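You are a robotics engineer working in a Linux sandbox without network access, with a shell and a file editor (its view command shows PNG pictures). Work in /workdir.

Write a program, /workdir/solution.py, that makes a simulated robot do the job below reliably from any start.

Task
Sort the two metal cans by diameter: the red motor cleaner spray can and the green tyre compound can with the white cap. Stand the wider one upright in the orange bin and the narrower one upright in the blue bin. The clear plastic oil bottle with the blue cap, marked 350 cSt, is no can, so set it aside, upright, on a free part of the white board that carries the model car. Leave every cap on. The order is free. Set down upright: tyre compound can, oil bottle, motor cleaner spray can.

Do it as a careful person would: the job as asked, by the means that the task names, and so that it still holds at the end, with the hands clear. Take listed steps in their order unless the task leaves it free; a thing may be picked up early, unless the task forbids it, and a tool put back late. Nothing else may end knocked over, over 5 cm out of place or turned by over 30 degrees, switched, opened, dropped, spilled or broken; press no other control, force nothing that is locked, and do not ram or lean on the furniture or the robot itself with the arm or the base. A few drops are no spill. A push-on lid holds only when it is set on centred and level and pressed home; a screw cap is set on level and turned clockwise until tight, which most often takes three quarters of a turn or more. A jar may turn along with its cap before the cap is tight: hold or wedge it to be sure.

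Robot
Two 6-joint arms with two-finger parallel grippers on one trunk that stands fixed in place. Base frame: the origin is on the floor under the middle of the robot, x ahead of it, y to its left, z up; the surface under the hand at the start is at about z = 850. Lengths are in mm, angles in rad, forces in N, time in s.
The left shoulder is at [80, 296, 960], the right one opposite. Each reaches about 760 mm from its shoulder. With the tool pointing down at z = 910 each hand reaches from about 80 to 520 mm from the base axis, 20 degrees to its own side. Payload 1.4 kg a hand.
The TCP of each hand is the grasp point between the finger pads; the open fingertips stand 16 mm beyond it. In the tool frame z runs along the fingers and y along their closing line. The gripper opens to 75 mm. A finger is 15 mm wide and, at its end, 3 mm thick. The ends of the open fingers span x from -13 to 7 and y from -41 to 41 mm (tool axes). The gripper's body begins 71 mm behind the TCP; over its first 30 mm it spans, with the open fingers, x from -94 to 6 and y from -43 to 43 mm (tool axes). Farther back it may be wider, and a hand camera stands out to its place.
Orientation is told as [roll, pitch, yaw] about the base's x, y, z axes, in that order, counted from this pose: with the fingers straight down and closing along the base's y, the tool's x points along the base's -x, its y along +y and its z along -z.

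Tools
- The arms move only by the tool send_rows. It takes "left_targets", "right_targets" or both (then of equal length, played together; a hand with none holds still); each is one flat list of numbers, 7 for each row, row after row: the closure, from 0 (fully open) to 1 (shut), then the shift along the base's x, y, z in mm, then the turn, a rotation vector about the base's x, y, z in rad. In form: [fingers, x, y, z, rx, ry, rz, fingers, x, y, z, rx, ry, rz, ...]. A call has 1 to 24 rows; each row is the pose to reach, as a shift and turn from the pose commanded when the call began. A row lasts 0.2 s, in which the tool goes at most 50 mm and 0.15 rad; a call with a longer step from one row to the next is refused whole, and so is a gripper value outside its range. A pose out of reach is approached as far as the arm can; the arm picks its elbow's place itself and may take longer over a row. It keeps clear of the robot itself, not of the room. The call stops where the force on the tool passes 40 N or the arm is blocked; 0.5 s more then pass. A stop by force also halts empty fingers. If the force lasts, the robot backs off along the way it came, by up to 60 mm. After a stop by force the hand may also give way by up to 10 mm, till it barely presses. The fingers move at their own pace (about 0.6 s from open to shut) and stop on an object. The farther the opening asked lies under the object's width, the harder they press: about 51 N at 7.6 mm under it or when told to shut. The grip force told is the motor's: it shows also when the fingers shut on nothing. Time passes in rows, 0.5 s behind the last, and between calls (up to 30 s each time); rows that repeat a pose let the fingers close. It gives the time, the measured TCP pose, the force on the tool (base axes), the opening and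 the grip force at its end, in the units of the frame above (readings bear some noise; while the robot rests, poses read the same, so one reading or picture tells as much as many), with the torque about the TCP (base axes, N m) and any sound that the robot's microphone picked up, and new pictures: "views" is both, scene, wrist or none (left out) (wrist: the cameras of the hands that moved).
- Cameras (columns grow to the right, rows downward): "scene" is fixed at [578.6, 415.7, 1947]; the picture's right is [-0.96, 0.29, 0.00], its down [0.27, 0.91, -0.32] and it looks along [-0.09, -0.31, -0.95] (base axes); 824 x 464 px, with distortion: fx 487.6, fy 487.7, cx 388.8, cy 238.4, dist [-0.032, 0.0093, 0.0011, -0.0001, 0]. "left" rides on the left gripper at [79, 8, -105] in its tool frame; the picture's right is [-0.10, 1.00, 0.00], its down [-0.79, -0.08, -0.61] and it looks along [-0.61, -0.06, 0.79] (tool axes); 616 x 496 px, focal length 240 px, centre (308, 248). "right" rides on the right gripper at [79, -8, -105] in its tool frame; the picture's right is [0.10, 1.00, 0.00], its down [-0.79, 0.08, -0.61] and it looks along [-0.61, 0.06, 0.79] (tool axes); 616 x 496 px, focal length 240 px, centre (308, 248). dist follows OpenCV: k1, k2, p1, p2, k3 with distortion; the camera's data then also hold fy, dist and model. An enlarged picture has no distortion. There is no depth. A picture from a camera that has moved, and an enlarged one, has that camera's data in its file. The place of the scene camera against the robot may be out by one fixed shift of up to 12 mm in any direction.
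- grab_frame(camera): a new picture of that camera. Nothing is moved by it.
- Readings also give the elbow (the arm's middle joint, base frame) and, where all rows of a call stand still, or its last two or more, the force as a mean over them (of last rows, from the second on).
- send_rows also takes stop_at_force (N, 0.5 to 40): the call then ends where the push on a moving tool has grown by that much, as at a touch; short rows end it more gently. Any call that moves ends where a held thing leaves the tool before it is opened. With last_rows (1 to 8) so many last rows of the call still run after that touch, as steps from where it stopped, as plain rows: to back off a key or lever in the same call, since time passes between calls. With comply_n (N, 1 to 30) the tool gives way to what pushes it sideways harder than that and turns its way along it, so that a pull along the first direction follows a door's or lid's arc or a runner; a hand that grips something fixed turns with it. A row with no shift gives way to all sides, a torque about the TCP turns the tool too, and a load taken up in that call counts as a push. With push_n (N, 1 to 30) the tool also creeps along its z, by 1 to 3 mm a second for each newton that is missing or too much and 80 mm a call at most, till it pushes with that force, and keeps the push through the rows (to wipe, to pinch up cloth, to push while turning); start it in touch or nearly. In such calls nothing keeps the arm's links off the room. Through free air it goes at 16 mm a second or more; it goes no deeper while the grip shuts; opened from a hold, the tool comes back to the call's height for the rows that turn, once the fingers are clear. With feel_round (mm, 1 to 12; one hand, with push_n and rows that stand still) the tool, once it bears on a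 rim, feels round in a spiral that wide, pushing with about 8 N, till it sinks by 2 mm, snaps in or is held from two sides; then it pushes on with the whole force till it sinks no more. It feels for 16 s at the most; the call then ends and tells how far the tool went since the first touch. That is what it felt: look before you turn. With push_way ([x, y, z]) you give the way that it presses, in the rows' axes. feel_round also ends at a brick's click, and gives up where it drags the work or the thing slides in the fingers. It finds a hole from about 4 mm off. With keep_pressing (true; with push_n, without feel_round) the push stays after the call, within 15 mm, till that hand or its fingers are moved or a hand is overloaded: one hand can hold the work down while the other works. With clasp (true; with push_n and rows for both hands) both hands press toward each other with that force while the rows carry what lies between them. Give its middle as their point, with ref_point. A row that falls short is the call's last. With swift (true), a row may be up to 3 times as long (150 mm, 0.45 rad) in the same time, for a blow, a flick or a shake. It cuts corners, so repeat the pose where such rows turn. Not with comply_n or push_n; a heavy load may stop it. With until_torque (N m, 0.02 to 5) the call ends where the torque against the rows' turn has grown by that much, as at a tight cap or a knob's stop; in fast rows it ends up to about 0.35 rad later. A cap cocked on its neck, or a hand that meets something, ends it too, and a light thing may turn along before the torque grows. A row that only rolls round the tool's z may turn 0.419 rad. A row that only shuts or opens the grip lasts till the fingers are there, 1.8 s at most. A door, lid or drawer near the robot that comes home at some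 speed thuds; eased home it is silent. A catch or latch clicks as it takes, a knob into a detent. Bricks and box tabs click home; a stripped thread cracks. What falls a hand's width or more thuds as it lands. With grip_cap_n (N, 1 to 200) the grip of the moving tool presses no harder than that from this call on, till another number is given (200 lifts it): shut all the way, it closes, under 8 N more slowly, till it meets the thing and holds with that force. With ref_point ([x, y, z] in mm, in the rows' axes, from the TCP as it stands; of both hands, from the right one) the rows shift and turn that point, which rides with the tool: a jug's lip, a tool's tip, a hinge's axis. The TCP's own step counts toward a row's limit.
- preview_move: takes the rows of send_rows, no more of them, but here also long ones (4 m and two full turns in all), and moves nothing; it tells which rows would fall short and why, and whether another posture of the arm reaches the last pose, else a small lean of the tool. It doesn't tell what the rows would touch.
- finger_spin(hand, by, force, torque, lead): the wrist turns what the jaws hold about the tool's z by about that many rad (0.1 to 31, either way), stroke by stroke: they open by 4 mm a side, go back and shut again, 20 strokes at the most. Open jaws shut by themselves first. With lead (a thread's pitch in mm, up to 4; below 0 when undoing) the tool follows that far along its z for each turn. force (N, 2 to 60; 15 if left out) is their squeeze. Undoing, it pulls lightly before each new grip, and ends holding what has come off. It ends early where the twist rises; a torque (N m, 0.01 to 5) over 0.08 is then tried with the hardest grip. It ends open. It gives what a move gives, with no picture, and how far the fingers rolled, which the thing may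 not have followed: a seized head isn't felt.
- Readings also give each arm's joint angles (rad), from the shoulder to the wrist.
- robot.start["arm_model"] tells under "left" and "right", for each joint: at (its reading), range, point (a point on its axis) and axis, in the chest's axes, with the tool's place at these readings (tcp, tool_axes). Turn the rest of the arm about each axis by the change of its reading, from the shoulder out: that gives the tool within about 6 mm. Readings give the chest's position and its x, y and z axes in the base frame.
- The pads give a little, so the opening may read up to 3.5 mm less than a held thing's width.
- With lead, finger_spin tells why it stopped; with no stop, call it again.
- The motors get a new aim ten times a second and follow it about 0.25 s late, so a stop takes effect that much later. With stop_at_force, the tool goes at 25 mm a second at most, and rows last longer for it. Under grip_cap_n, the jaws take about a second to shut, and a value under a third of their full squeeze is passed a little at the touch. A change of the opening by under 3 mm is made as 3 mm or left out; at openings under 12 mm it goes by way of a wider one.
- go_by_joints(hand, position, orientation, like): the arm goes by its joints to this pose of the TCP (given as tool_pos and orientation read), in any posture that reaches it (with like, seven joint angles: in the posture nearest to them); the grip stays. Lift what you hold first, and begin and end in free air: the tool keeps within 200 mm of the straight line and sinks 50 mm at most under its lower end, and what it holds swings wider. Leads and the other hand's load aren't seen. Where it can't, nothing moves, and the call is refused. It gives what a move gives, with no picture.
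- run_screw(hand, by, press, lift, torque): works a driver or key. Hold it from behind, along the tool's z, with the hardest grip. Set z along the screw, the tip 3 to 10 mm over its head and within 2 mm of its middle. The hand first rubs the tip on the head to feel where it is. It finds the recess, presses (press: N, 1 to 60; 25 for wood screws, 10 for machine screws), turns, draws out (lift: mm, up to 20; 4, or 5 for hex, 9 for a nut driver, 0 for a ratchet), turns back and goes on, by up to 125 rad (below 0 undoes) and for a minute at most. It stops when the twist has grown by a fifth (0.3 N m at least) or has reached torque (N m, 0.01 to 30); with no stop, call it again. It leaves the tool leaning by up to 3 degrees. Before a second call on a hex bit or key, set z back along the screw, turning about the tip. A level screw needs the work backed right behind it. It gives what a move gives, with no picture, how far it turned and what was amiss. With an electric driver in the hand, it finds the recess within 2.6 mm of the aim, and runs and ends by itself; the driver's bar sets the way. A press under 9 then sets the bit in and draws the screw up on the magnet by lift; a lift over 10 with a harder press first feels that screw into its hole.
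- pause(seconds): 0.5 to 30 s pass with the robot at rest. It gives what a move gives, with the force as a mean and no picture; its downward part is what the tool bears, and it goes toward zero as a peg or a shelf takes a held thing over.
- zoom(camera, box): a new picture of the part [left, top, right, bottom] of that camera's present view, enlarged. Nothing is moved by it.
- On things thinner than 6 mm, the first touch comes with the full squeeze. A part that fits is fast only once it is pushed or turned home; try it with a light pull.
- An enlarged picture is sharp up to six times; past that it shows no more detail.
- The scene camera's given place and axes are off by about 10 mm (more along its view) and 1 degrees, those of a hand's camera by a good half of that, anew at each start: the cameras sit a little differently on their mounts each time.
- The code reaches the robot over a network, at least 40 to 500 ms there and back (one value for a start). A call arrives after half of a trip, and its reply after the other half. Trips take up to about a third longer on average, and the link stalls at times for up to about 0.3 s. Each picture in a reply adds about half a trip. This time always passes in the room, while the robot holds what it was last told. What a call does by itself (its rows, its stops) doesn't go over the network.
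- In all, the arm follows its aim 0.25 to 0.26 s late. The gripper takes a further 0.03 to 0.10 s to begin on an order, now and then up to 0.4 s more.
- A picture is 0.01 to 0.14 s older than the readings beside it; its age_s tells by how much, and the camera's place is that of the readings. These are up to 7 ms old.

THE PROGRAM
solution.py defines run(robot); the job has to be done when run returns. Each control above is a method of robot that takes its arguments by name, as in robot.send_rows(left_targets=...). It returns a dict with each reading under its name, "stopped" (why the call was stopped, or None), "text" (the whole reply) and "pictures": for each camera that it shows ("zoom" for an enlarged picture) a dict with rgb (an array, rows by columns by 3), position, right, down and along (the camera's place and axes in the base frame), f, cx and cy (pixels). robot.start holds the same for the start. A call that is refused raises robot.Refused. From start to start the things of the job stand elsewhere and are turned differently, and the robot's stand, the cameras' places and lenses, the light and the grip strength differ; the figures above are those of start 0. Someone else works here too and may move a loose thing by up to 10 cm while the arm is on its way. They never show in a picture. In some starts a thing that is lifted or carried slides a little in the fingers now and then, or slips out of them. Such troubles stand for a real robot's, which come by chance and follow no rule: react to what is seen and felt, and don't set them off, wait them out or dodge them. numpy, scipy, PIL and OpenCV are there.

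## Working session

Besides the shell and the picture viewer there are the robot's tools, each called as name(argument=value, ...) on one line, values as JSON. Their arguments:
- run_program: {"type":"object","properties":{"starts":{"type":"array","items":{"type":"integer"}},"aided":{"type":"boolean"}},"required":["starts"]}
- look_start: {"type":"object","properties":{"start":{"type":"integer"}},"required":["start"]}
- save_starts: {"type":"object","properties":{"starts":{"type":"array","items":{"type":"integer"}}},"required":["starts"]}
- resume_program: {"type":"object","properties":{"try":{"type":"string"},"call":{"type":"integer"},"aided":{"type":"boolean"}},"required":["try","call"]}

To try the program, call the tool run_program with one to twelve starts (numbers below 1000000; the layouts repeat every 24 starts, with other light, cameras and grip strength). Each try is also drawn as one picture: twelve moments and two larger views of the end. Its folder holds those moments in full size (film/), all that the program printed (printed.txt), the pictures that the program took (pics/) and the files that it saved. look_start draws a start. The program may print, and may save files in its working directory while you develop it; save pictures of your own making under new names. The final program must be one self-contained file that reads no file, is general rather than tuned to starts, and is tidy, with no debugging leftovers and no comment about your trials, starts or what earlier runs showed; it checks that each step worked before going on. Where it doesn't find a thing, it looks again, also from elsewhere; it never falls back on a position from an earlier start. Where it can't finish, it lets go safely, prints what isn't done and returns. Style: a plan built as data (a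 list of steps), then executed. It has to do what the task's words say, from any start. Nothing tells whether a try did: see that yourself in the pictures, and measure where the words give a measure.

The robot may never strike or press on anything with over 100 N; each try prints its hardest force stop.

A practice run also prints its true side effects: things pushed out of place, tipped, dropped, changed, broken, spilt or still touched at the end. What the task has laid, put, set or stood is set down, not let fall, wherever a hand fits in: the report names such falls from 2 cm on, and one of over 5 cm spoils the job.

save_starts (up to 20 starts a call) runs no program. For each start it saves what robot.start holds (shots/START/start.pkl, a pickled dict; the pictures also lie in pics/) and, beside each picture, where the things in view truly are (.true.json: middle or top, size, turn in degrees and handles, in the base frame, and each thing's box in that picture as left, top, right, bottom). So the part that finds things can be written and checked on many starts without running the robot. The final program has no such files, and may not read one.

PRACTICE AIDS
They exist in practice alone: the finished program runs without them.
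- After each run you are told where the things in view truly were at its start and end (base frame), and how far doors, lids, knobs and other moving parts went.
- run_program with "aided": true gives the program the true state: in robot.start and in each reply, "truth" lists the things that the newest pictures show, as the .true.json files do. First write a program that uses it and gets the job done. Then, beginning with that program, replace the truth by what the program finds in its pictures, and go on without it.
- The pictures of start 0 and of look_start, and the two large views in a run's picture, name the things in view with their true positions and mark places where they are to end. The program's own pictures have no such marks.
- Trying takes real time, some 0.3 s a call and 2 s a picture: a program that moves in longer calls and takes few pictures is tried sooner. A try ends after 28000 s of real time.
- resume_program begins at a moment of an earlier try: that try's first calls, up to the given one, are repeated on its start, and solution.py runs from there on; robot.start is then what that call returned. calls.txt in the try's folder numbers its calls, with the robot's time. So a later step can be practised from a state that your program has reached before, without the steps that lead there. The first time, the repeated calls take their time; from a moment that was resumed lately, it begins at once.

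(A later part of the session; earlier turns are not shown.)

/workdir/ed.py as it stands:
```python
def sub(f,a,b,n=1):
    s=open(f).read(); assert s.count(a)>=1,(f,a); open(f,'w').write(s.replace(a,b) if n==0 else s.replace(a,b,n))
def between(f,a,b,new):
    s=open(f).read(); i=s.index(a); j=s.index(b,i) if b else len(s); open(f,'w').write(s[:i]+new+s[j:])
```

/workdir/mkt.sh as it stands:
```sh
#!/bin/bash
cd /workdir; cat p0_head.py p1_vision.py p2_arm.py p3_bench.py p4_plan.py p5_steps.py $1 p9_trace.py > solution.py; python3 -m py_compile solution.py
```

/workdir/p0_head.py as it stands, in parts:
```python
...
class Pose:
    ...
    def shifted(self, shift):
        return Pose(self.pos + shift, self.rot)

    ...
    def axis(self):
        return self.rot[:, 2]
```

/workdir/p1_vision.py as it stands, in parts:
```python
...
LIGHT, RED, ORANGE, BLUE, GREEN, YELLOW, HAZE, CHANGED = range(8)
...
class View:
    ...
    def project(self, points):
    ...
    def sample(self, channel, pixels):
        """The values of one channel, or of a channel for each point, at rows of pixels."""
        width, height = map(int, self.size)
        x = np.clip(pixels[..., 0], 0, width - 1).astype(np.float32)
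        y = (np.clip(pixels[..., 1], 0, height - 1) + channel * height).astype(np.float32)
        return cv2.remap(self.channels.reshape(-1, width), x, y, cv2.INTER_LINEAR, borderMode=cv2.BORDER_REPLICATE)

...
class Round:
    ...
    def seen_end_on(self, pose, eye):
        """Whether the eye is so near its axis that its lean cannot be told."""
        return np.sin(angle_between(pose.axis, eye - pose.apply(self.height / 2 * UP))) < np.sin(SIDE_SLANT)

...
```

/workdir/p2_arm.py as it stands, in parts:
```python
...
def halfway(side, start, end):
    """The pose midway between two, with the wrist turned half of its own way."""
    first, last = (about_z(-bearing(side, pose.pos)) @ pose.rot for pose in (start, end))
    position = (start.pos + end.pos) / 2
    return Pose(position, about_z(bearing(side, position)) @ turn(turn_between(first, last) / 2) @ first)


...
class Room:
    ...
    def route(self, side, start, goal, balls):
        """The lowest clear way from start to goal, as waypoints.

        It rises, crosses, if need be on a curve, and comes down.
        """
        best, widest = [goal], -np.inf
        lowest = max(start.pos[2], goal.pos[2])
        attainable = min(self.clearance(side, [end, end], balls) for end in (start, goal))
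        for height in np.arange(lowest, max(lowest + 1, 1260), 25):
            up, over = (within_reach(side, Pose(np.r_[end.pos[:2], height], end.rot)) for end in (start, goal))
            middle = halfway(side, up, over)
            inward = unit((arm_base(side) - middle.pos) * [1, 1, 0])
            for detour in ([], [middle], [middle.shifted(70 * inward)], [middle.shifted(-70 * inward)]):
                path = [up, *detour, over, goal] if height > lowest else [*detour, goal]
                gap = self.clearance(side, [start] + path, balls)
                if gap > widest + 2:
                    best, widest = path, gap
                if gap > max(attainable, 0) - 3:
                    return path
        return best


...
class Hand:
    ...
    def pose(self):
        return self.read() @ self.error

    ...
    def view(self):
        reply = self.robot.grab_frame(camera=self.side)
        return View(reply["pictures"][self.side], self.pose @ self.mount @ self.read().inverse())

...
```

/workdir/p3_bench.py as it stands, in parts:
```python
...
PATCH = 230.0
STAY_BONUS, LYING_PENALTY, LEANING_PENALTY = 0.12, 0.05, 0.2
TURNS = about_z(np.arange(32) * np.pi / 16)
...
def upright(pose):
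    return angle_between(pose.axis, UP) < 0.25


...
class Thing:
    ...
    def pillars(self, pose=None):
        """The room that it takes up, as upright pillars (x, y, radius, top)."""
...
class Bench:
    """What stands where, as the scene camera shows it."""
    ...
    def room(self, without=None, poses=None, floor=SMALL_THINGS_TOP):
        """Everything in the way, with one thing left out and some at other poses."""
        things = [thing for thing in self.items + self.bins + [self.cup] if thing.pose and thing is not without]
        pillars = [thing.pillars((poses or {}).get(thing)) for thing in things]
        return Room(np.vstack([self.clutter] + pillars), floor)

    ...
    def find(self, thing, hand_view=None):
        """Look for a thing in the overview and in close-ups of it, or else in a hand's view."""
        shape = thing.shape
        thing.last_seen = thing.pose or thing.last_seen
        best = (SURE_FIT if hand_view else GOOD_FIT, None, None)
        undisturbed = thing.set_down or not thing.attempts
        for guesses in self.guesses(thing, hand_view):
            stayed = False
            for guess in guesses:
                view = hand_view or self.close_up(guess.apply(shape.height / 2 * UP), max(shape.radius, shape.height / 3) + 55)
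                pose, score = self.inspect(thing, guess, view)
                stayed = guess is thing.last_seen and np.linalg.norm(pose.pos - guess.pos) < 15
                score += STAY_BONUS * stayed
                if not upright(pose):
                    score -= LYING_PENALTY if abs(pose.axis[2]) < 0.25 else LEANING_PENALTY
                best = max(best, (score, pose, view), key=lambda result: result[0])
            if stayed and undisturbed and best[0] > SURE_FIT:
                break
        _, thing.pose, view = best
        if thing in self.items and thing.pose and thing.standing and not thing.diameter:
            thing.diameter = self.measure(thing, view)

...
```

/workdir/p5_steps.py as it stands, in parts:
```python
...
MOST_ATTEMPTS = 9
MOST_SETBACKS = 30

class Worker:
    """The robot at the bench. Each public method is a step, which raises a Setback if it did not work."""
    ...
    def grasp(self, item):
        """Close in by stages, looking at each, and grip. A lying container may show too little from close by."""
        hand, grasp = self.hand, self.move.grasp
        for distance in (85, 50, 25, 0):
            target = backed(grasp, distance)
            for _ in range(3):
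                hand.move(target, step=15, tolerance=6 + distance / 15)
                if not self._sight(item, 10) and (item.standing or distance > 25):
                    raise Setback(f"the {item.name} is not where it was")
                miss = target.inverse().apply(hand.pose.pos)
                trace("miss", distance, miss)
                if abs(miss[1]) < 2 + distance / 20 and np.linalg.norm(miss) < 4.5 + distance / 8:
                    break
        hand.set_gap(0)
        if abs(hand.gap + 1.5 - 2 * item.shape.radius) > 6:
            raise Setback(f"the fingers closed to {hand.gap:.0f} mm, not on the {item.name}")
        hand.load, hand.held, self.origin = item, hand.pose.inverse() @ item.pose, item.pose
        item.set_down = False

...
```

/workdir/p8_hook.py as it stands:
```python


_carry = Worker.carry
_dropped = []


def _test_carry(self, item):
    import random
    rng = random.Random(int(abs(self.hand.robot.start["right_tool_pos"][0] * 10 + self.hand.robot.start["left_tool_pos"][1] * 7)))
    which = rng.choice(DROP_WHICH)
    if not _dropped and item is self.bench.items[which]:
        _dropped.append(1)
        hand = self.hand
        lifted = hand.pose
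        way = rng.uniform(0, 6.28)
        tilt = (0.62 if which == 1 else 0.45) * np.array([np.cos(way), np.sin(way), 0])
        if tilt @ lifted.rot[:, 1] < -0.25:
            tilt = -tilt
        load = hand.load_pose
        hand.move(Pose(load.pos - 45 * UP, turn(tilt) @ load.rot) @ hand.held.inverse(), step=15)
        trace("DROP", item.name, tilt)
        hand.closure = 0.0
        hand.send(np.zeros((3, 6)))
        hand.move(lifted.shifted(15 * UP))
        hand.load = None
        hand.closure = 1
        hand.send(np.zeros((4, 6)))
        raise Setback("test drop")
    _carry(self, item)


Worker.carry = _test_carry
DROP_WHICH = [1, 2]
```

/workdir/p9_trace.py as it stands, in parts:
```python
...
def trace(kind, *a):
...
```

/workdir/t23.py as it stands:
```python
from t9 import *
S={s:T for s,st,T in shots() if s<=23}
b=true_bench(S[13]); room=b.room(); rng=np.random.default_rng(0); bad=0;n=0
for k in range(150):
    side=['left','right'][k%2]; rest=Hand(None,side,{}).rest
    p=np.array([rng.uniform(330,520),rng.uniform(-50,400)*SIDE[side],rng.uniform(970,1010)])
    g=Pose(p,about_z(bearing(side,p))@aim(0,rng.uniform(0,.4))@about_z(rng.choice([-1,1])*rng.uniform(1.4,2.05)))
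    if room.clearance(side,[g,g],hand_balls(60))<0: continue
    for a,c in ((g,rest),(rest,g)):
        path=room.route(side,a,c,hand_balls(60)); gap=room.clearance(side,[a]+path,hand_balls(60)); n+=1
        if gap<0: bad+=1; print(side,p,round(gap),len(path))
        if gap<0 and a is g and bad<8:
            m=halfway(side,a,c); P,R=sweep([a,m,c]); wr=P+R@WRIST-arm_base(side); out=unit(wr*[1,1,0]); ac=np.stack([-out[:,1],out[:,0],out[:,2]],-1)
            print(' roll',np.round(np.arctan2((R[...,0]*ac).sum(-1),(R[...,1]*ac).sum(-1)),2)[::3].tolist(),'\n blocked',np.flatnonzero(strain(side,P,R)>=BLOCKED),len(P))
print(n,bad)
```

```bash
cd /workdir && cat > /tmp/e1.py <<'E'
from ed import *
sub('p2_arm.py','''            middle = halfway(side, up, over)
''','''            middle = halfway(side, up, over) if height > lowest else halfway(side, start, goal)
''')
E
PYTHONPATH=. python3 /tmp/e1.py; ./mkt.sh p8_hook.py; python3 t23.py | tail -8; (time python3 t17.py 30) 2>&1 | tail -12
```

```text
214 0
30 bad 0 lay 2 time max 11


real	1m29.211s
user	2m49.421s
sys	0m2.447s
```

run_program(starts=[13,16,41,43,45,49], aided=true)

```text
start 13: the program ran to its end; ended at 588 s after 453 calls; force stops 0; side effects: oil tipped; oil was dropped, not set down; picture: runs/019_start13/film.png
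truly, at the start (base frame, mm): tyre compound can middle [527.0, -80.0, 897.0], turned -90.0 degrees; parts bin middle [405.0, -169.0, 875.0], turned -163.0 degrees; damper oil bottle middle [458.0, 21.0, 905.0], turned 113.0 degrees; set-up board middle [808.0, 100.0, 860.0], turned -90.0 degrees; motor cleaner can middle [509.0, 158.0, 939.0], turned 13.0 degrees; parts bin middle [444.0, 315.0, 875.0], turned 109.0 degrees; measuring cup middle [380.0, 120.0, 879.0], turned -90.0 degrees; spray button middle [509.0, 158.0, 1037.0], slid to -0.0 (shut 0.0, open 3.0); dauber cap middle [526.0, -80.0, 907.0], turned -90.0 degrees; oil bottle cap middle [458.0, 21.0, 955.0], turned 113.0 degrees; tools drawer middle [481.0, -500.0, 652.0], slid to 0.0 (shut 0.0, open 380.0); spur gear middle [660.0, -254.0, 859.0], turned -90.0 degrees; dusting brush middle [638.0, -394.0, 858.0], turned -20.0 degrees; parts tray middle [660.0, -230.0, 863.0], turned -90.0 degrees; spur gear middle [660.0, -204.0, 859.0], turned -90.0 degrees; rear axle middle [649.0, 92.0, 904.0], turned to 0.0 degrees (shut 0.0, open 360.0)
truly, at the end (base frame, mm): tyre compound can middle [410.0, -167.0, 899.0], turned -92.0 degrees; parts bin middle [408.0, -168.0, 875.0], turned -163.0 degrees; damper oil bottle middle [535.0, 17.0, 870.0], turned 89.0 degrees; set-up board middle [808.0, 100.0, 860.0], turned -90.0 degrees; motor cleaner can middle [450.0, 316.0, 943.0], turned 38.0 degrees; parts bin middle [447.0, 315.0, 875.0], turned 109.0 degrees; spray button middle [450.0, 316.0, 1041.0], slid to -0.0 (shut 0.0, open 3.0)
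truly, parts that move: spray button slides from 0 (shut) to 3 (open) mm: -0 at the start, -0 to -0 on the way, -0 at the end; tools drawer slides from 0 (shut) to 380 (open) mm: 0 at the start, 0 to 0 on the way, 0 at the end; rear axle turns from 0 (shut) to 360 (open) degrees: 0 at the start, 0 to 0 on the way, 0 at the end; wheel hub turns from 0 (shut) to 360 (open) degrees: 0 at the start, 0 to 0 on the way, 0 at the end; pinion gear turns from 0 (shut) to 360 (open) degrees: -0 at the start, -0 to -0 on the way, -0 at the end
Setback: test drop.
Setback: the oil bottle is not where it was.
Setback: the oil bottle is not where it was.
Setback: the oil bottle is not where it was.
Setback: the oil bottle is not where it was.
Setback: the oil bottle is not where it was.
Setback: the oil bottle is not where it was.
Setback: the oil bottle is not where it was.
Setback: the oil bottle is not where it was.
Done: the motor cleaner spray can (66 mm across) stands in its place, the orange bin.
Done: the tyre compound can (54 mm across) stands in its place, the blue bin.
NOT done: the oil bottle does not stand in its place.

start 16: the program ran to its end; ended at 621 s after 474 calls; force stops 0; side effects: none; picture: runs/019_start16/film.png
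truly, at the start (base frame, mm): tyre compound can middle [527.0, -280.0, 897.0], turned -90.0 degrees; parts bin middle [344.0, -276.0, 875.0], turned -49.0 degrees; damper oil bottle middle [413.0, -142.0, 905.0], turned 2.0 degrees; set-up board middle [808.0, -100.0, 860.0], turned -90.0 degrees; motor cleaner can middle [494.0, 2.0, 939.0], turned -169.0 degrees; parts bin middle [380.0, 142.0, 875.0], turned 154.0 degrees; battery pack middle [650.0, 320.0, 862.0], turned -83.0 degrees; battery pack middle [718.0, 275.0, 862.0], turned -86.0 degrees; lap timer start key middle [658.0, 503.0, 866.0], slid to -0.0 (shut 0.0, open 1.0); pocket lap timer middle [670.0, 490.0, 859.0], turned -90.0 degrees; tools drawer middle [481.0, -700.0, 652.0], slid to 0.0 (shut 0.0, open 380.0); cleaning swab middle [715.0, 152.0, 855.0], turned -22.0 degrees; dusting brush middle [638.0, -594.0, 858.0], turned -20.0 degrees; measuring cup middle [380.0, -80.0, 879.0], turned -90.0 degrees; battery pack middle [785.0, 270.0, 862.0], turned -93.0 degrees; dauber cap middle [526.0, -280.0, 907.0], turned -90.0 degrees
truly, at the end (base frame, mm): tyre compound can middle [346.0, -278.0, 899.0], turned -140.0 degrees; parts bin middle [344.0, -276.0, 875.0], turned -49.0 degrees; damper oil bottle middle [642.0, -201.0, 922.0], turned 86.0 degrees; set-up board middle [808.0, -100.0, 860.0], turned -90.0 degrees; motor cleaner can middle [386.0, 141.0, 943.0], turned -157.0 degrees; parts bin middle [382.0, 141.0, 875.0], turned 153.0 degrees; dauber cap middle [346.0, -278.0, 909.0], turned -140.0 degrees
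truly, parts that move: lap timer start key slides from 0 (shut) to 1 (open) mm: -0 at the start, -0 to -0 on the way, -0 at the end; tools drawer slides from 0 (shut) to 380 (open) mm: 0 at the start, 0 to 0 on the way, 0 at the end; rear axle turns from 0 (shut) to 360 (open) degrees: 0 at the start, 0 to 0 on the way, 0 at the end; wheel hub turns from 0 (shut) to 360 (open) degrees: 0 at the start, 0 to 0 on the way, 0 at the end; pinion gear turns from 0 (shut) to 360 (open) degrees: -0 at the start, -0 to -0 on the way, -0 at the end; spray button slides from 0 (shut) to 3 (open) mm: -0 at the start, -0 to -0 on the way, -0 at the end
Setback: test drop.
Done: the motor cleaner spray can (66 mm across) stands in its place, the orange bin.
Done: the tyre compound can (54 mm across) stands in its place, the blue bin.
Done: the oil bottle (39 mm across) stands in its place, the white board.

start 41: the program ran to its end; ended at 376 s after 296 calls; force stops 0; side effects: none; picture: runs/019_start41/film.png
truly, at the start (base frame, mm): tyre compound can middle [527.0, -80.0, 897.0], turned -90.0 degrees; parts bin middle [338.0, -171.0, 875.0], turned -89.0 degrees; damper oil bottle middle [530.0, 116.0, 905.0], turned -114.0 degrees; set-up board middle [808.0, 100.0, 860.0], turned -90.0 degrees; motor cleaner can middle [517.0, 254.0, 939.0], turned 78.0 degrees; parts bin middle [376.0, 320.0, 875.0], turned -27.0 degrees; spray button middle [517.0, 254.0, 1037.0], slid to -0.0 (shut 0.0, open 3.0); dauber cap middle [526.0, -80.0, 907.0], turned -90.0 degrees; spur gear middle [660.0, -254.0, 859.0], turned -90.0 degrees; dusting brush middle [638.0, -394.0, 858.0], turned -20.0 degrees; parts tray middle [660.0, -230.0, 863.0], turned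 -90.0 degrees; spur gear middle [660.0, -204.0, 859.0], turned -90.0 degrees; measuring cup middle [380.0, 120.0, 879.0], turned -90.0 degrees; battery pack middle [650.0, 520.0, 862.0], turned -83.0 degrees; oil bottle cap middle [530.0, 116.0, 955.0], turned -114.0 degrees; battery pack middle [718.0, 475.0, 862.0], turned -86.0 degrees
truly, at the end (base frame, mm): tyre compound can middle [340.0, -167.0, 899.0], turned -39.0 degrees; parts bin middle [339.0, -170.0, 875.0], turned -89.0 degrees; damper oil bottle middle [654.0, 205.0, 922.0], turned -104.0 degrees; set-up board middle [808.0, 100.0, 860.0], turned -90.0 degrees; motor cleaner can middle [381.0, 322.0, 943.0], turned 88.0 degrees; parts bin middle [378.0, 320.0, 875.0], turned -27.0 degrees; dauber cap middle [340.0, -167.0, 909.0], turned -39.0 degrees
truly, parts that move: spray button slides from 0 (shut) to 3 (open) mm: -0 at the start, -0 to -0 on the way, -0 at the end; rear axle turns from 0 (shut) to 360 (open) degrees: 0 at the start, 0 to 0 on the way, 0 at the end; wheel hub turns from 0 (shut) to 360 (open) degrees: 0 at the start, 0 to 0 on the way, 0 at the end; pinion gear turns from 0 (shut) to 360 (open) degrees: -0 at the start, -0 to -0 on the way, -0 at the end
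Setback: test drop.
Setback: the tyre compound can is not where it was.
Setback: the tyre compound can is not where it was.
Done: the motor cleaner spray can (66 mm across) stands in its place, the orange bin.
Done: the tyre compound can (52 mm across) stands in its place, the blue bin.
Done: the oil bottle (37 mm across) stands in its place, the white board.

start 43: the program ran to its end; ended at 555 s after 475 calls; force stops 0; side effects: none; picture: runs/019_start43/film.png
truly, at the start (base frame, mm): tyre compound can middle [527.0, 20.0, 897.0], turned -90.0 degrees; parts bin middle [389.0, -107.0, 875.0], turned 18.0 degrees; damper oil bottle middle [444.0, 153.0, 905.0], turned 167.0 degrees; set-up board middle [808.0, 200.0, 860.0], turned -90.0 degrees; motor cleaner can middle [489.0, 325.0, 939.0], turned 103.0 degrees; parts bin middle [387.0, 471.0, 875.0], turned 107.0 degrees; measuring cup middle [380.0, 220.0, 879.0], turned -90.0 degrees; oil bottle cap middle [444.0, 153.0, 955.0], turned 167.0 degrees; spray button middle [489.0, 325.0, 1037.0], slid to -0.0 (shut 0.0, open 3.0); dusting brush middle [638.0, -294.0, 858.0], turned -20.0 degrees; tools drawer middle [481.0, -400.0, 652.0], slid to 0.0 (shut 0.0, open 380.0); spur gear middle [660.0, -154.0, 859.0], turned -90.0 degrees; parts tray middle [660.0, -130.0, 863.0], turned -90.0 degrees; spur gear middle [660.0, -104.0, 859.0], turned -90.0 degrees; dauber cap middle [526.0, 20.0, 907.0], turned -90.0 degrees; rear axle middle [649.0, 192.0, 904.0], turned to 0.0 degrees (shut 0.0, open 360.0)
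truly, at the end (base frame, mm): tyre compound can middle [474.0, 41.0, 895.0], turned -20.0 degrees; parts bin middle [391.0, -112.0, 875.0], turned 16.0 degrees; damper oil bottle middle [655.0, 304.0, 922.0], turned -169.0 degrees; set-up board middle [808.0, 200.0, 860.0], turned -90.0 degrees; motor cleaner can middle [390.0, 474.0, 943.0], turned 126.0 degrees; parts bin middle [389.0, 472.0, 875.0], turned 107.0 degrees; spray button middle [390.0, 474.0, 1041.0], slid to -0.0 (shut 0.0, open 3.0); measuring cup middle [380.0, 220.0, 879.0], turned -90.0 degrees
truly, parts that move: spray button slides from 0 (shut) to 3 (open) mm: -0 at the start, -0 to -0 on the way, -0 at the end; tools drawer slides from 0 (shut) to 380 (open) mm: 0 at the start, 0 to 0 on the way, 0 at the end; rear axle turns from 0 (shut) to 360 (open) degrees: 0 at the start, 0 to 0 on the way, 0 at the end; wheel hub turns from 0 (shut) to 360 (open) degrees: 0 at the start, 0 to 0 on the way, 0 at the end; pinion gear turns from 0 (shut) to 360 (open) degrees: -0 at the start, -0 to -0 on the way, -0 at the end
Setback: test drop.
Setback: the tyre compound can is not where it was.
Setback: the tyre compound can is not where it was.
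Setback: the tyre compound can is not where it was.
Setback: the tyre compound can is not where it was.
Setback: the tyre compound can is not where it was.
Setback: the tyre compound can is not where it was.
Setback: the tyre compound can is not where it was.
Done: the motor cleaner spray can (67 mm across) stands in its place, the orange bin.
NOT done: the tyre compound can does not stand in its place.
Done: the oil bottle (38 mm across) stands in its place, the white board.

start 45: the program ran to its end; ended at 354 s after 227 calls; force stops 0; side effects: none; picture: runs/019_start45/film.png
truly, at the start (base frame, mm): tyre compound can middle [527.0, -280.0, 897.0], turned -90.0 degrees; parts bin middle [409.0, -250.0, 875.0], turned 93.0 degrees; damper oil bottle middle [451.0, -107.0, 905.0], turned -41.0 degrees; set-up board middle [808.0, -100.0, 860.0], turned -90.0 degrees; motor cleaner can middle [515.0, 40.0, 939.0], turned -90.0 degrees; parts bin middle [380.0, 156.0, 875.0], turned 154.0 degrees; battery pack middle [650.0, 320.0, 862.0], turned -83.0 degrees; lap timer reset key middle [658.0, 477.0, 866.0], slid to -0.0 (shut 0.0, open 1.0); battery pack middle [718.0, 275.0, 862.0], turned -86.0 degrees; spray button middle [515.0, 40.0, 1037.0], slid to -0.0 (shut 0.0, open 3.0); lap timer start key middle [658.0, 503.0, 866.0], slid to -0.0 (shut 0.0, open 1.0); tools drawer middle [481.0, -700.0, 652.0], slid to 0.0 (shut 0.0, open 380.0); pocket lap timer middle [670.0, 490.0, 859.0], turned -90.0 degrees; cleaning swab middle [715.0, 152.0, 855.0], turned -22.0 degrees; dusting brush middle [638.0, -594.0, 858.0], turned -20.0 degrees; dauber cap middle [526.0, -280.0, 907.0], turned -90.0 degrees
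truly, at the end (base frame, mm): tyre compound can middle [411.0, -247.0, 899.0], turned -10.0 degrees; parts bin middle [409.0, -250.0, 875.0], turned 93.0 degrees; damper oil bottle middle [655.0, -208.0, 922.0], turned -41.0 degrees; set-up board middle [808.0, -100.0, 860.0], turned -90.0 degrees; motor cleaner can middle [386.0, 153.0, 943.0], turned -79.0 degrees; parts bin middle [382.0, 155.0, 875.0], turned 154.0 degrees; dauber cap middle [411.0, -247.0, 909.0], turned -10.0 degrees; spray button middle [386.0, 153.0, 1041.0], slid to -0.0 (shut 0.0, open 3.0)
truly, parts that move: lap timer reset key slides from 0 (shut) to 1 (open) mm: -0 at the start, -0 to -0 on the way, -0 at the end; spray button slides from 0 (shut) to 3 (open) mm: -0 at the start, -0 to -0 on the way, -0 at the end; lap timer start key slides from 0 (shut) to 1 (open) mm: -0 at the start, -0 to -0 on the way, -0 at the end; tools drawer slides from 0 (shut) to 380 (open) mm: 0 at the start, 0 to 0 on the way, 0 at the end; wheel hub turns from 0 (shut) to 360 (open) degrees: 0 at the start, 0 to 0 on the way, 0 at the end; rear axle turns from 0 (shut) to 360 (open) degrees: 0 at the start, 0 to 0 on the way, 0 at the end; pinion gear turns from 0 (shut) to 360 (open) degrees: -0 at the start, -0 to -0 on the way, -0 at the end
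Setback: test drop.
Done: the motor cleaner spray can (67 mm across) stands in its place, the orange bin.
Done: the tyre compound can (54 mm across) stands in its place, the blue bin.
Done: the oil bottle (38 mm across) stands in its place, the white board.

start 49: the program ran to its end; ended at 289 s after 223 calls; force stops 0; side effects: none; picture: runs/019_start49/film.png
truly, at the start (base frame, mm): tyre compound can middle [527.0, -30.0, 897.0], turned -90.0 degrees; parts bin middle [376.0, -67.0, 875.0], turned 18.0 degrees; damper oil bottle middle [516.0, 64.0, 905.0], turned -11.0 degrees; set-up board middle [808.0, 150.0, 860.0], turned -90.0 degrees; motor cleaner can middle [499.0, 293.0, 939.0], turned 123.0 degrees; parts bin middle [441.0, 436.0, 875.0], turned 74.0 degrees; measuring cup middle [380.0, 170.0, 879.0], turned -90.0 degrees; spray button middle [499.0, 293.0, 1037.0], slid to -0.0 (shut 0.0, open 3.0); dusting brush middle [638.0, -344.0, 858.0], turned -20.0 degrees; spur gear middle [660.0, -204.0, 859.0], turned -90.0 degrees; parts tray middle [660.0, -180.0, 863.0], turned -90.0 degrees; tools drawer middle [481.0, -450.0, 652.0], slid to 0.0 (shut 0.0, open 380.0); dauber cap middle [526.0, -30.0, 907.0], turned -90.0 degrees; spur gear middle [660.0, -154.0, 859.0], turned -90.0 degrees; oil bottle cap middle [516.0, 64.0, 955.0], turned -11.0 degrees; rear axle middle [649.0, 142.0, 904.0], turned to 0.0 degrees (shut 0.0, open 360.0)
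truly, at the end (base frame, mm): tyre compound can middle [381.0, -65.0, 899.0], turned -89.0 degrees; parts bin middle [378.0, -65.0, 875.0], turned 18.0 degrees; damper oil bottle middle [654.0, 253.0, 922.0], turned 1.0 degrees; set-up board middle [808.0, 150.0, 860.0], turned -90.0 degrees; motor cleaner can middle [444.0, 436.0, 943.0], turned 146.0 degrees; parts bin middle [443.0, 437.0, 875.0], turned 74.0 degrees; spray button middle [444.0, 436.0, 1041.0], slid to -0.0 (shut 0.0, open 3.0)
truly, parts that move: spray button slides from 0 (shut) to 3 (open) mm: -0 at the start, -0 to -0 on the way, -0 at the end; tools drawer slides from 0 (shut) to 380 (open) mm: 0 at the start, 0 to 0 on the way, 0 at the end; rear axle turns from 0 (shut) to 360 (open) degrees: 0 at the start, 0 to 0 on the way, 0 at the end; wheel hub turns from 0 (shut) to 360 (open) degrees: 0 at the start, 0 to 0 on the way, 0 at the end; pinion gear turns from 0 (shut) to 360 (open) degrees: -0 at the start, -0 to -0 on the way, -0 at the end
Setback: the right hand fell 59 mm short.
Done: the motor cleaner spray can (66 mm across) stands in its place, the orange bin.
Done: the tyre compound can (52 mm across) stands in its place, the blue bin.
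Done: the oil bottle (37 mm across) stands in its place, the white board.
```

```bash
cd /workdir && python3 story.py 019_start13 oil | head -12 | cut -c1-250; python3 story.py 019_start43 tyre | head -12| cut -c1-330; python3 story.py 019_start41 tyre | cut -c1-330; grep -B7 "fell" runs/019_start49/trace.txt | cut -c1-170; grep "inspect tyre" runs/019_start43/trace.txt | tail -10 | cut -c1-120
```

```text
== 019_start13
   T[535,17,870]/88 !test drop
move left pitch 0.78 grasp [542.8 15.3 873.5] swing 0.5 target [415. 25.3 868.5] cost 395.4 None 855.0
   s36:7:0.45 s37:4:0.3 s38:1:0.06 !le is not where it was
move left pitch 0.78 grasp [542.8 15.2 873.7] swing 0.5 target [415. 25.3 868.5] cost 395.3 None 855.0
   s39:3:0.46 s40:3:0.31 s41:1:0.08 !le is not where it was
move left pitch 0.77 grasp [542.7 15.2 873.8] swing 0.5 target [415. 25.3 868.5] cost 395.2 None 855.0
   s42:3:0.46 s43:4:0.31 s44:2:0.25 s45:1:0.08 !le is not where it was
move left pitch 0.77 grasp [542.7 15.2 873.9] swing 0.5 target [415. 25.3 868.5] cost 395.0 None 855.0
   s46:2:0.46 s47:3:0.34 s48:2:0.27 s49:1:0.08 !le is not where it was
move left pitch 0.77 grasp [542.8 15.2 874. ] swing 0.51 target [415. 25.3 868.5] cost 394.9 None 855.0
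   s50:3:0.47 s51:3:0.33 s52:1:0.07 !le is not where it was
== 019_start43
   T[429,12,876]/90 !test drop
move left pitch 0.95 grasp [421.6 11.8 881.5] swing 0.16 target [455. 21.7 850. ] cost 132.5 None 855.0
   s36:25:0.35 s37:2:0.32 s38:9:0.53 s39:1:0.36 s40:3:0.42 s41:1:0.47 s42:4:0.39 s43:1:0.42 T[425,17,884]/88 T[430,13,900]/90 T[431,12,935]/90 T[468,36,989]/18 T[476,39,998]/7 T[474,40,983]/6 T[475,40,933]/6 T[473,41,942]/4 T[475,40,923]/4 T[476,39,896]/4
move right pitch 0.53 grasp [476.9 29.2 896.3] swing -0.35 target [ 392.5 -117.4 853. ] cost 6.7 blue bin 898.0
   s44:12:0.23 !an is not where it was
move right pitch 0.52 grasp [476.6 29.1 896.5] swing -0.36 target [ 392.2 -117.5 852.9] cost 7.3 blue bin 898.0
   s45:12:0.21 !an is not where it was
move right pitch 0.52 grasp [476.6 29.1 896. ] swing -0.35 target [ 392.3 -117.5 852.9] cost 7.0 blue bin 898.0
   s46:11:0.23 !an is not where it was
move right pitch 0.51 grasp [476.1 28.9 895.9] swing -0.35 target [ 392.3 -117.4 852.9] cost 7.8 blue bin 898.0
   s47:11:0.23 !an is not where it was
== 019_start41
   T[524,-99,895]/0 !test drop
move right pitch 0.47 grasp [515.3 -98.1 893.6] swing 0.08 target [ 332.8 -169.6 853. ] cost 7.9 blue bin 898.0
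   s23:5:0.36 s24:15:0.61 !an is not where it was
move right pitch 0.39 grasp [516.3 -98.1 894.3] swing 0.09 target [ 332.8 -169.7 853. ] cost 7.4 blue bin 898.0
   s25:8:0.31 !an is not where it was
move right pitch 0.5 grasp [519.3 -98.3 886.1] swing -0.02 target [ 332.8 -169.7 853. ] cost 8.2 blue bin 898.0
   s26:4:0.64 s27:1:0.67 s28:0:0.74 s29:0:0.74 s30:1:0.74 T[521,-102,907]/2 T[525,-101,916]/1 T[523,-101,981]/0 L31:1,-1,1,0,0,-0:0.71 T[375,-216,998]/6 T[369,-217,989]/6 L32:0,-0,-1,-0,0,0:0.67 s33:19:0.74 T[339,-172,955]/1 L34:-0,0,-0,-0,0,-0:0.68 s35:5:0.71 T[338,-168,927]/1 L36:0,-0,0,-0,-0,0:0.57 s37:1:0.63 T[340,-167,899]/
step carry tyre compound can
truth ('tyre comp', [513.0, -38.0, 994.0], -90.0, 3)
send r 186.2 [498.  -53.  960.3] F [6.9, 3.6, -1.4] gap 50.9 49.4 
truth ('tyre comp', [516.0, -36.0, 1021.0], -90.0, 3)
send r 187.2 [495.7 -53.7 960.3] F [5.8, 2.3, -0.6] gap 50.9 49.3 
truth ('tyre comp', [505.0, -42.0, 1002.0], -90.0, 2)
send r 188.3 [500.3 -51.7 976.7] F [-2.5, -0.2, -0.9] gap 50.9 49.4 
SETBACK the right hand fell 59 mm short
inspect tyre compound can [474.33  38.39 850.12] [ 0.01 -0.02  1.  ] 0.52
inspect tyre compound can [474.24  38.32 850.13] [ 0.01 -0.01  1.  ] 0.53
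inspect tyre compound can [441.81 450.25 852.99] [ 0.   -0.01  1.  ] 0.13
inspect tyre compound can [321.2  504.03 850.01] [-0.01  0.01  1.  ] 0.13
inspect tyre compound can [431.38 490.95 852.99] [ 0.01 -0.    1.  ] 0.17
inspect tyre compound can [508.21 504.08 876.1 ] [-0.96 -0.3  -0.  ] 0.26
inspect tyre compound can [511.83 492.16 876.16] [-0.96 -0.29 -0.  ] 0.25
inspect tyre compound can [554.97  32.89 876.06] [-1.    0.02 -0.  ] 0.19
inspect tyre compound can [401.58 548.59 873.29] [ 0.32 -0.79  0.52] 0.15
inspect tyre compound can [476.18  21.23 861.15] [-0.02  0.22  0.97] 0.79
```

```bash
cd /workdir && cat > /tmp/e1.py <<'E'
from ed import *
sub('p3_bench.py','''                if not upright(pose):
                    score -= LYING_PENALTY if abs(pose.axis[2]) < 0.25 else LEANING_PENALTY
''','''                if not upright(guess):
                    if upright(pose) or shape.seen_end_on(pose, view.camera.pos):
                        continue
                    score -= LYING_PENALTY if abs(pose.axis[2]) < 0.25 else LEANING_PENALTY
''')
sub('p3_bench.py','0.12, 0.05, 0.2','0.12, 0.05, 0.15')
sub('p5_steps.py','(item.standing or distance > 25)','(item.standing or distance > 50)')
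E
PYTHONPATH=. python3 /tmp/e1.py; ./mkt.sh p8_hook.py; grep -h "^inspect" runs/01[4-9]_start*/trace.txt | python3 -c "
import sys,re,collections
import numpy as np
d=collections.defaultdict(list)
for l in sys.stdin:
    g=re.findall(r'\[(.*?)\]',l); p=np.array(g[0].split(),float); a=np.array(g[1].split(),float); s=float(l.split()[-1])
    if s>0.45 and a[2]>0.995 and 'tyre' in l: d[(int(p[0]//60*60),int(p[1]//100*100))].append(s)
for k in sorted(d): print(k,len(d[k]),min(d[k]),np.median(d[k]))
"
```

```text
(300, -300) 1 0.46 0.46
(300, -200) 5 0.65 0.68
(300, -100) 24 0.63 0.78
(360, -300) 15 0.47 0.57
(360, -200) 31 0.46 0.47
(360, -100) 16 0.49 0.71
(420, -400) 4 0.64 0.65
(420, -200) 1 0.73 0.73
(420, -100) 3 0.65 0.8
(420, 0) 16 0.48 0.52
(480, -300) 40 0.48 0.61
(480, -200) 2 0.78 0.78
(480, -100) 62 0.48 0.77
(480, 0) 11 0.47 0.57
```

```bash
cd /workdir && cat > moved.py <<'E'
import re,glob,sys
import numpy as np
for f in sorted(glob.glob('/workdir/runs/%s_start*/trace.txt'%sys.argv[1])):
    pos={}; step=''; out=[]
    for l in open(f):
        if l.startswith('DROP') or 'slipped' in l: break
        if l.startswith('step'): step=l[5:].strip()
        if l.startswith('truth'):
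            for k,c in re.findall(r"\('([^']*)', \[(.*?)\]",l):
                c=np.array(c.split(','),float)
                if k in pos and np.linalg.norm((c-pos[k])[:2])>12 and abs(c[2]-pos[k][2])<3 and c[2]<945 and not (step.split()[0] in('lift','carry','set_down') and {'oil':'dam'}.get(step.split()[1],step.split()[1][:3])==k[:3]): out.append('%s %s @%s'%(k,(c-pos[k])[:2],step[:18]))
                pos[k]=c
    if out: print(f[14:-10],out)
E
python3 moved.py '01[2-9]'; cat > p8_blind.py <<'E'


_find = Bench.find
_calls = []


def _blind_find(self, thing, hand_view=None):
    import random
    rng = random.Random(int(abs(self.robot.start["right_tool_pos"][0] * 10 + self.robot.start["left_tool_pos"][1] * 7)))
    which = rng.sample(self.items + self.bins, 2)
    if thing in which and hand_view is None and len(_calls) < 4:
        _calls.append(1)
        trace("BLIND", thing.name)
        return
    _find(self, thing, hand_view)


Bench.find = _blind_find
E
sed -i 's/^MOST_SETBACKS = 30/MOST_SETBACKS = 40/' p5_steps.py; ./mkt.sh p8_blind.py
```

```text
016_start6 ['bin-390 [ -6. -12.] @lift tyre compound']
```

run_program(starts=[51,53,55], aided=true)

```text
start 51: the simulator could not run this start; take another

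start 53: the program ran to its end; ended at 240 s after 171 calls; force stops 0; side effects: none; picture: runs/020_start53/film.png
truly, at the start (base frame, mm): tyre compound can middle [527.0, -80.0, 897.0], turned -90.0 degrees; parts bin middle [331.0, -144.0, 875.0], turned 178.0 degrees; damper oil bottle middle [374.0, 35.0, 905.0], turned -119.0 degrees; set-up board middle [808.0, 100.0, 860.0], turned -90.0 degrees; motor cleaner can middle [517.0, 278.0, 939.0], turned -54.0 degrees; parts bin middle [374.0, 279.0, 875.0], turned 38.0 degrees; spray button middle [517.0, 278.0, 1037.0], slid to -0.0 (shut 0.0, open 3.0); dauber cap middle [526.0, -80.0, 907.0], turned -90.0 degrees; spur gear middle [660.0, -254.0, 859.0], turned -90.0 degrees; dusting brush middle [638.0, -394.0, 858.0], turned -20.0 degrees; parts tray middle [660.0, -230.0, 863.0], turned -90.0 degrees; spur gear middle [660.0, -204.0, 859.0], turned -90.0 degrees; measuring cup middle [380.0, 120.0, 879.0], turned -90.0 degrees; battery pack middle [650.0, 520.0, 862.0], turned -83.0 degrees; tools drawer middle [481.0, -500.0, 652.0], slid to 0.0 (shut 0.0, open 380.0); battery pack middle [718.0, 475.0, 862.0], turned -86.0 degrees
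truly, at the end (base frame, mm): tyre compound can middle [336.0, -142.0, 899.0], turned -95.0 degrees; parts bin middle [334.0, -142.0, 875.0], turned 178.0 degrees; damper oil bottle middle [651.0, 202.0, 922.0], turned -83.0 degrees; set-up board middle [808.0, 100.0, 860.0], turned -90.0 degrees; motor cleaner can middle [381.0, 277.0, 943.0], turned -54.0 degrees; parts bin middle [381.0, 278.0, 875.0], turned 38.0 degrees; spray button middle [381.0, 277.0, 1041.0], slid to -0.0 (shut 0.0, open 3.0)
truly, parts that move: spray button slides from 0 (shut) to 3 (open) mm: -0 at the start, -0 to -0 on the way, -0 at the end; tools drawer slides from 0 (shut) to 380 (open) mm: 0 at the start, 0 to 0 on the way, 0 at the end; rear axle turns from 0 (shut) to 360 (open) degrees: 0 at the start, 0 to 0 on the way, 0 at the end; wheel hub turns from 0 (shut) to 360 (open) degrees: 0 at the start, 0 to 0 on the way, 0 at the end; pinion gear turns from 0 (shut) to 360 (open) degrees: -0 at the start, -0 to -0 on the way, -0 at the end
Done: the motor cleaner spray can (66 mm across) stands in its place, the orange bin.
Done: the tyre compound can (54 mm across) stands in its place, the blue bin.
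Done: the oil bottle (39 mm across) stands in its place, the white board.

start 55: the program ran to its end; ended at 227 s after 187 calls; force stops 0; side effects: none; picture: runs/020_start55/film.png
truly, at the start (base frame, mm): tyre compound can middle [527.0, -30.0, 897.0], turned -90.0 degrees; parts bin middle [403.0, 45.0, 875.0], turned 6.0 degrees; damper oil bottle middle [533.0, 66.0, 905.0], turned -8.0 degrees; set-up board middle [808.0, 150.0, 860.0], turned -90.0 degrees; motor cleaner can middle [519.0, 275.0, 941.0], turned -1.0 degrees; parts bin middle [481.0, 386.0, 877.0], turned -102.0 degrees; measuring cup middle [380.0, 170.0, 879.0], turned -90.0 degrees; dusting brush middle [638.0, -344.0, 858.0], turned -20.0 degrees; spray button middle [515.0, 275.0, 1038.0], slid to -0.0 (shut 0.0, open 3.0); spur gear middle [660.0, -204.0, 859.0], turned -90.0 degrees; tools drawer middle [481.0, -450.0, 652.0], slid to 0.0 (shut 0.0, open 380.0); parts tray middle [660.0, -180.0, 863.0], turned -90.0 degrees; spur gear middle [660.0, -154.0, 859.0], turned -90.0 degrees; dauber cap middle [526.0, -30.0, 907.0], turned -90.0 degrees; oil bottle cap middle [531.0, 66.0, 956.0], turned -8.0 degrees; rear axle middle [649.0, 142.0, 904.0], turned to 0.0 degrees (shut 0.0, open 360.0)
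truly, at the end (base frame, mm): tyre compound can middle [406.0, 48.0, 899.0], turned -101.0 degrees; parts bin middle [404.0, 46.0, 875.0], turned 6.0 degrees; damper oil bottle middle [644.0, 257.0, 922.0], turned 4.0 degrees; set-up board middle [808.0, 150.0, 860.0], turned -90.0 degrees; motor cleaner can middle [485.0, 387.0, 945.0], turned 10.0 degrees; parts bin middle [481.0, 386.0, 877.0], turned -102.0 degrees; spray button middle [483.0, 387.0, 1043.0], slid to -0.0 (shut 0.0, open 3.0)
truly, parts that move: spray button slides from 0 (shut) to 3 (open) mm: -0 at the start, -0 to -0 on the way, -0 at the end; tools drawer slides from 0 (shut) to 380 (open) mm: 0 at the start, 0 to 0 on the way, 0 at the end; rear axle turns from 0 (shut) to 360 (open) degrees: 0 at the start, 0 to 0 on the way, 0 at the end; wheel hub turns from 0 (shut) to 360 (open) degrees: 0 at the start, 0 to 0 on the way, 0 at the end; pinion gear turns from 0 (shut) to 360 (open) degrees: -0 at the start, -0 to -0 on the way, -0 at the end
Done: the motor cleaner spray can (66 mm across) stands in its place, the orange bin.
Done: the tyre compound can (54 mm across) stands in its place, the blue bin.
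Done: the oil bottle (38 mm across) stands in its place, the white board.
```

```bash
cd /workdir && grep -c BLIND runs/020_start5[35]/trace.txt; grep -A14 -m1 "BLIND" runs/020_start53/trace.txt | cut -c1-130 | tail -4;  grep -E "^(inspect|sight|route|step|BLIND)" runs/020_start53/trace.txt | cut -c1-130 | sed -n 28,62p | awk '!/^inspect/ || $NF>0.45'; grep -l "not where" runs/0{08,09,10,11,12,13,14,15}_start*/printed.txt
```

```text
runs/020_start53/trace.txt:4
runs/020_start55/trace.txt:4
inspect orange bin [375.67 275.03 850.14] [-0. -0.  1.] 0.74
inspect orange bin [370.38 281.86 850.02] [-0. -0.  1.] 0.49
inspect orange bin [336.59 279.66 849.93] [-0. -0.  1.] 0.27
inspect blue bin [ 341.16 -154.2   849.71] [0. 0. 1.] 0.49
BLIND orange bin
BLIND blue bin
route [ 250.  230. 1060.]
sight 1 motor clea off 10 [-4.   8.1 -6.2] [-0.9  0.4  0.7] score 0.74 err [-3.  -8.4 -2.5] [-0.6 -0.4  0.9]
inspect orange bin [375.67 275.03 850.14] [-0. -0.  1.] 0.74
inspect orange bin [370.38 281.86 850.02] [-0. -0.  1.] 0.49
inspect blue bin [ 341.16 -154.2   849.71] [0. 0. 1.] 0.49
route [ 170.  540. 1130.]
step approach motor cleaner spray can
route [ 439.  275. 1072.]
sight 2 motor clea off 7 [-1.  -7.4  1.4] [-0.7 -0.4 -0.1] score 0.8 err [-4.8 -3.7 -0.2] [-1.2  0.   1.3]
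step grasp motor cleaner spray can
sight 3 motor clea off 2 [-1.6 -1.4  1.4] [-0.  -0.2 -0. ] score 0.76 err [-5.7 -2.5  2.2] [-1.2  0.2  1.3]
sight 4 motor clea off 1 [ 0.5 -0.3  0.9] [ 0.  -0.5 -0. ] score 0.78 err [-6.2 -2.   3.3] [-1.2  0.7  1.3]
sight 5 motor clea off 0 [0.3 0.3 0.4] [-0.  0.  0.] score 0.78 err [-5.7 -2.3  3.4] [-1.2  0.7  1.3]
sight 6 motor clea off 0 [0.8 0.6 0.7] [ 0.2 -0.4 -0. ] score 0.77 err [-5.3 -2.6  3.9] [-1.1  1.1  1.2]
step lift motor cleaner spray can
step carry motor cleaner spray can
route [ 330.  344. 1057.]
sight 9 orange bin off 12 [ 9.9  7.1 -6.4] [ 0.5 -0.8  1. ] score 0.65 err [-5.  -7.3 -4.8] [-0.1  2.   1.6]
sight 11 orange bin off 3 [-0.9 -3.4  0.5] [-0.4  0.3  0.1] score 0.62 err [-4.7 -5.2 -4.4] [-0.3  1.7  2. ]
sight 13 orange bin off 2 [-1.4 -0.5  0.5] [ 0.   0.3 -0.3] score 0.62 err [-4.7 -4.5 -3.8] [-0.5  1.3  1.7]
step set_down motor cleaner spray can
sight 15 orange bin off 3 [-3.3 -0.2  3.1] [ 0.1  0.3 -0.8] score 0.63 err [-4.6 -4.   0.1] [-1.   1.   1.1]
step withdraw
step retire
route [ 170.  540. 1130.]
step survey
inspect white board [813.1   98.71 849.27] [0. 0. 1.] 0.7
inspect motor cleaner spray can [385.79 276.75 853.04] [ 0.01 -0.    1.  ] 0.81
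inspect tyre compound can [529.7  -78.18 850.07] [-0.02 -0.02  1.  ] 0.51
inspect oil bottle [379.69  34.82 850.1 ] [-0.01 -0.    1.  ] 0.72
runs/010_start1/printed.txt
runs/010_start5/printed.txt
runs/011_start1/printed.txt
runs/012_start1/printed.txt
runs/012_start12/printed.txt
runs/012_start13/printed.txt
runs/012_start15/printed.txt
runs/013_start15/printed.txt
runs/013_start17/printed.txt
runs/015_start19/printed.txt
runs/015_start20/printed.txt
```

```bash
cd /workdir && for r in 015_start19 013_start15 013_start17 012_start15 012_start12; do echo == $r; grep -B6 -m1 "not where" runs/$r/trace.txt | grep -E "^(truth|sight|SETB|step)" | cut -c1-150; done
```

```text
== 015_start19
step confirm motor cleaner spray can
step approach oil bottle
sight 17 oil bottle off 29 [ -4.9 -34.9   0.5] [-5.9  0.6 -0.1] score 0.76 err [ 6.   9.5 12.5] [-1.7  2.9  4.4]
SETBACK the oil bottle is not where it was
== 013_start15
step approach motor cleaner spray can
sight 7 motor clea off 1 [-1.   0.3 -0.6] [0.  0.1 0. ] score 0.01 err [-1.   3.   2.9] [-0.4 -0.3  0.1]
SETBACK the motor cleaner spray can is not where it was
== 013_start17
step approach motor cleaner spray can
sight 7 motor clea off 42 [-31.7 -39.5   3.5] [-4.1  3.  -0.9] score 0.12 err [-0.8 40.5  4.2] [-4.7  0.3  4. ]
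SETBACK the motor cleaner spray can is not where it was
== 012_start15
step confirm oil bottle
step approach tyre compound can
sight 12 tyre compo off 33 [-14.5  33.4 -11.5] [3.9 2.  0.3] score 0.08 err [ -6.6 -13.5  -6.8] [ 3.3 -1.2 -1.8]
SETBACK the tyre compound can is not where it was
== 012_start12
step confirm oil bottle
step approach tyre compound can
sight 30 tyre compo off 3 [-1.7 -1.3 -9.1] [ 4.5  4.5 -2.4] score 0.11 err [-1.6  6.2 -1.1] [-2.9 -0.6 -6.1]
SETBACK the tyre compound can is not where it was
```

```bash
cd /workdir && for r in 011_start1 012_start1 012_start13; do echo == $r; grep -B5 -m1 "not where" runs/$r/trace.txt | grep -E "^(truth|sight|SETB|step)" | cut -c1-150; done; cat runs/010_start5/printed.txt | head; python3 - <<'E'
import json,glob
import numpy as np
# any task thing whose first and later resting place differ before it was touched
for f in sorted(glob.glob('/workdir/runs/0*_start*/truth.jsonl')):
    L=[json.loads(l) for l in open(f)]
    if not L: continue
    cups=np.array([t['centre'] for k,T in L for t in T if t['name']=='measuring cup']); brd=np.array([t['centre'] for k,T in L for t in T if t['name']=='set-up board'])
    if len(cups) and np.ptp(cups,axis=0).max()>5: print(f,'cup',np.ptp(cups,axis=0))
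    if len(brd) and np.ptp(brd,axis=0).max()>5: print(f,'board',np.ptp(brd,axis=0))
print(len(glob.glob('/workdir/runs/0*_start*/truth.jsonl')))
E
```

```text
== 011_start1
sight 120 orange bin off 23 [-20.7 -11.2  -9.5] [-1.6  2.6  0.4] score 0.0 err [ 4.8 -6.1 12.8] [0.7 2.2 0.2]
SETBACK the orange bin is not where it was
== 012_start1
step approach tyre compound can
sight 26 tyre compo off 6 [ -3.4  -6.6 -11.8] [-2.1  1.3 -0.1] score 0.11 err [-2.8  6.8 -1.6] [-1.8 -0.5  1.5]
SETBACK the tyre compound can is not where it was
== 012_start13
sight 33 tyre compo off 15 [-7.8 -6.  -4.6] [ 5.1 -1.1 -7.3] score 0.24 err [ -1.4  -7.8 -10. ] [ 1.1 -2.1 -9. ]
SETBACK the tyre compound can is not where it was
Setback: the orange bin is not where it was.
Setback: the right arm was stopped: stopped in row 5 (right hand): the held thing left the tool; the commanded pose is now the measured one.
NOT done: motor cleaner spray can (67 mm) to the orange bin.
Done: tyre compound can (54 mm) to the blue bin.
Done: oil bottle (38 mm) to the white board.
54
```

```bash
cd /workdir && cat > p8_move.py <<'E'


import random
_approach, _carry = Worker.approach, Worker.carry
_done = set()


def _fake_move(self, thing):
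    bench = self.bench
    rng = random.Random(int(abs(bench.robot.start["right_tool_pos"][0] * 10 + bench.robot.start["left_tool_pos"][1] * 7)) + len(_done))
    _done.add(thing)
    x, y = bench.overview.project(thing.middle).astype(int)
    bench.first_overview.channels[:HAZE, max(y - 25, 0):y + 25, max(x - 25, 0):x + 25] += 1
    others = bench.room(without=thing).pillars
    for _ in range(200):
        a, r = rng.uniform(0, 6.28), rng.uniform(15, 100)
        pose = thing.pose.shifted(r * np.array([np.cos(a), np.sin(a), 0]))
        P = thing.pillars(pose)
        if 320 < pose.pos[0] < 535 and (cdist(P[:, :2], others[:, :2]) - others[:, 2]).min() > P[0, 2] + 15:
            trace("FAKE", thing.name, pose.pos - thing.pose.pos)
            thing.pose = pose
            return


def _test_approach(self, item):
    if item not in _done:
        _fake_move(self, item)
    _approach(self, item)


def _test_carry(self, item):
    if item.goal not in _done and item.goal is not self.bench.board:
        _fake_move(self, item.goal)
    _carry(self, item)


Worker.approach, Worker.carry = _test_approach, _test_carry
E
./mkt.sh p8_move.py
```

```text
(no output)
```

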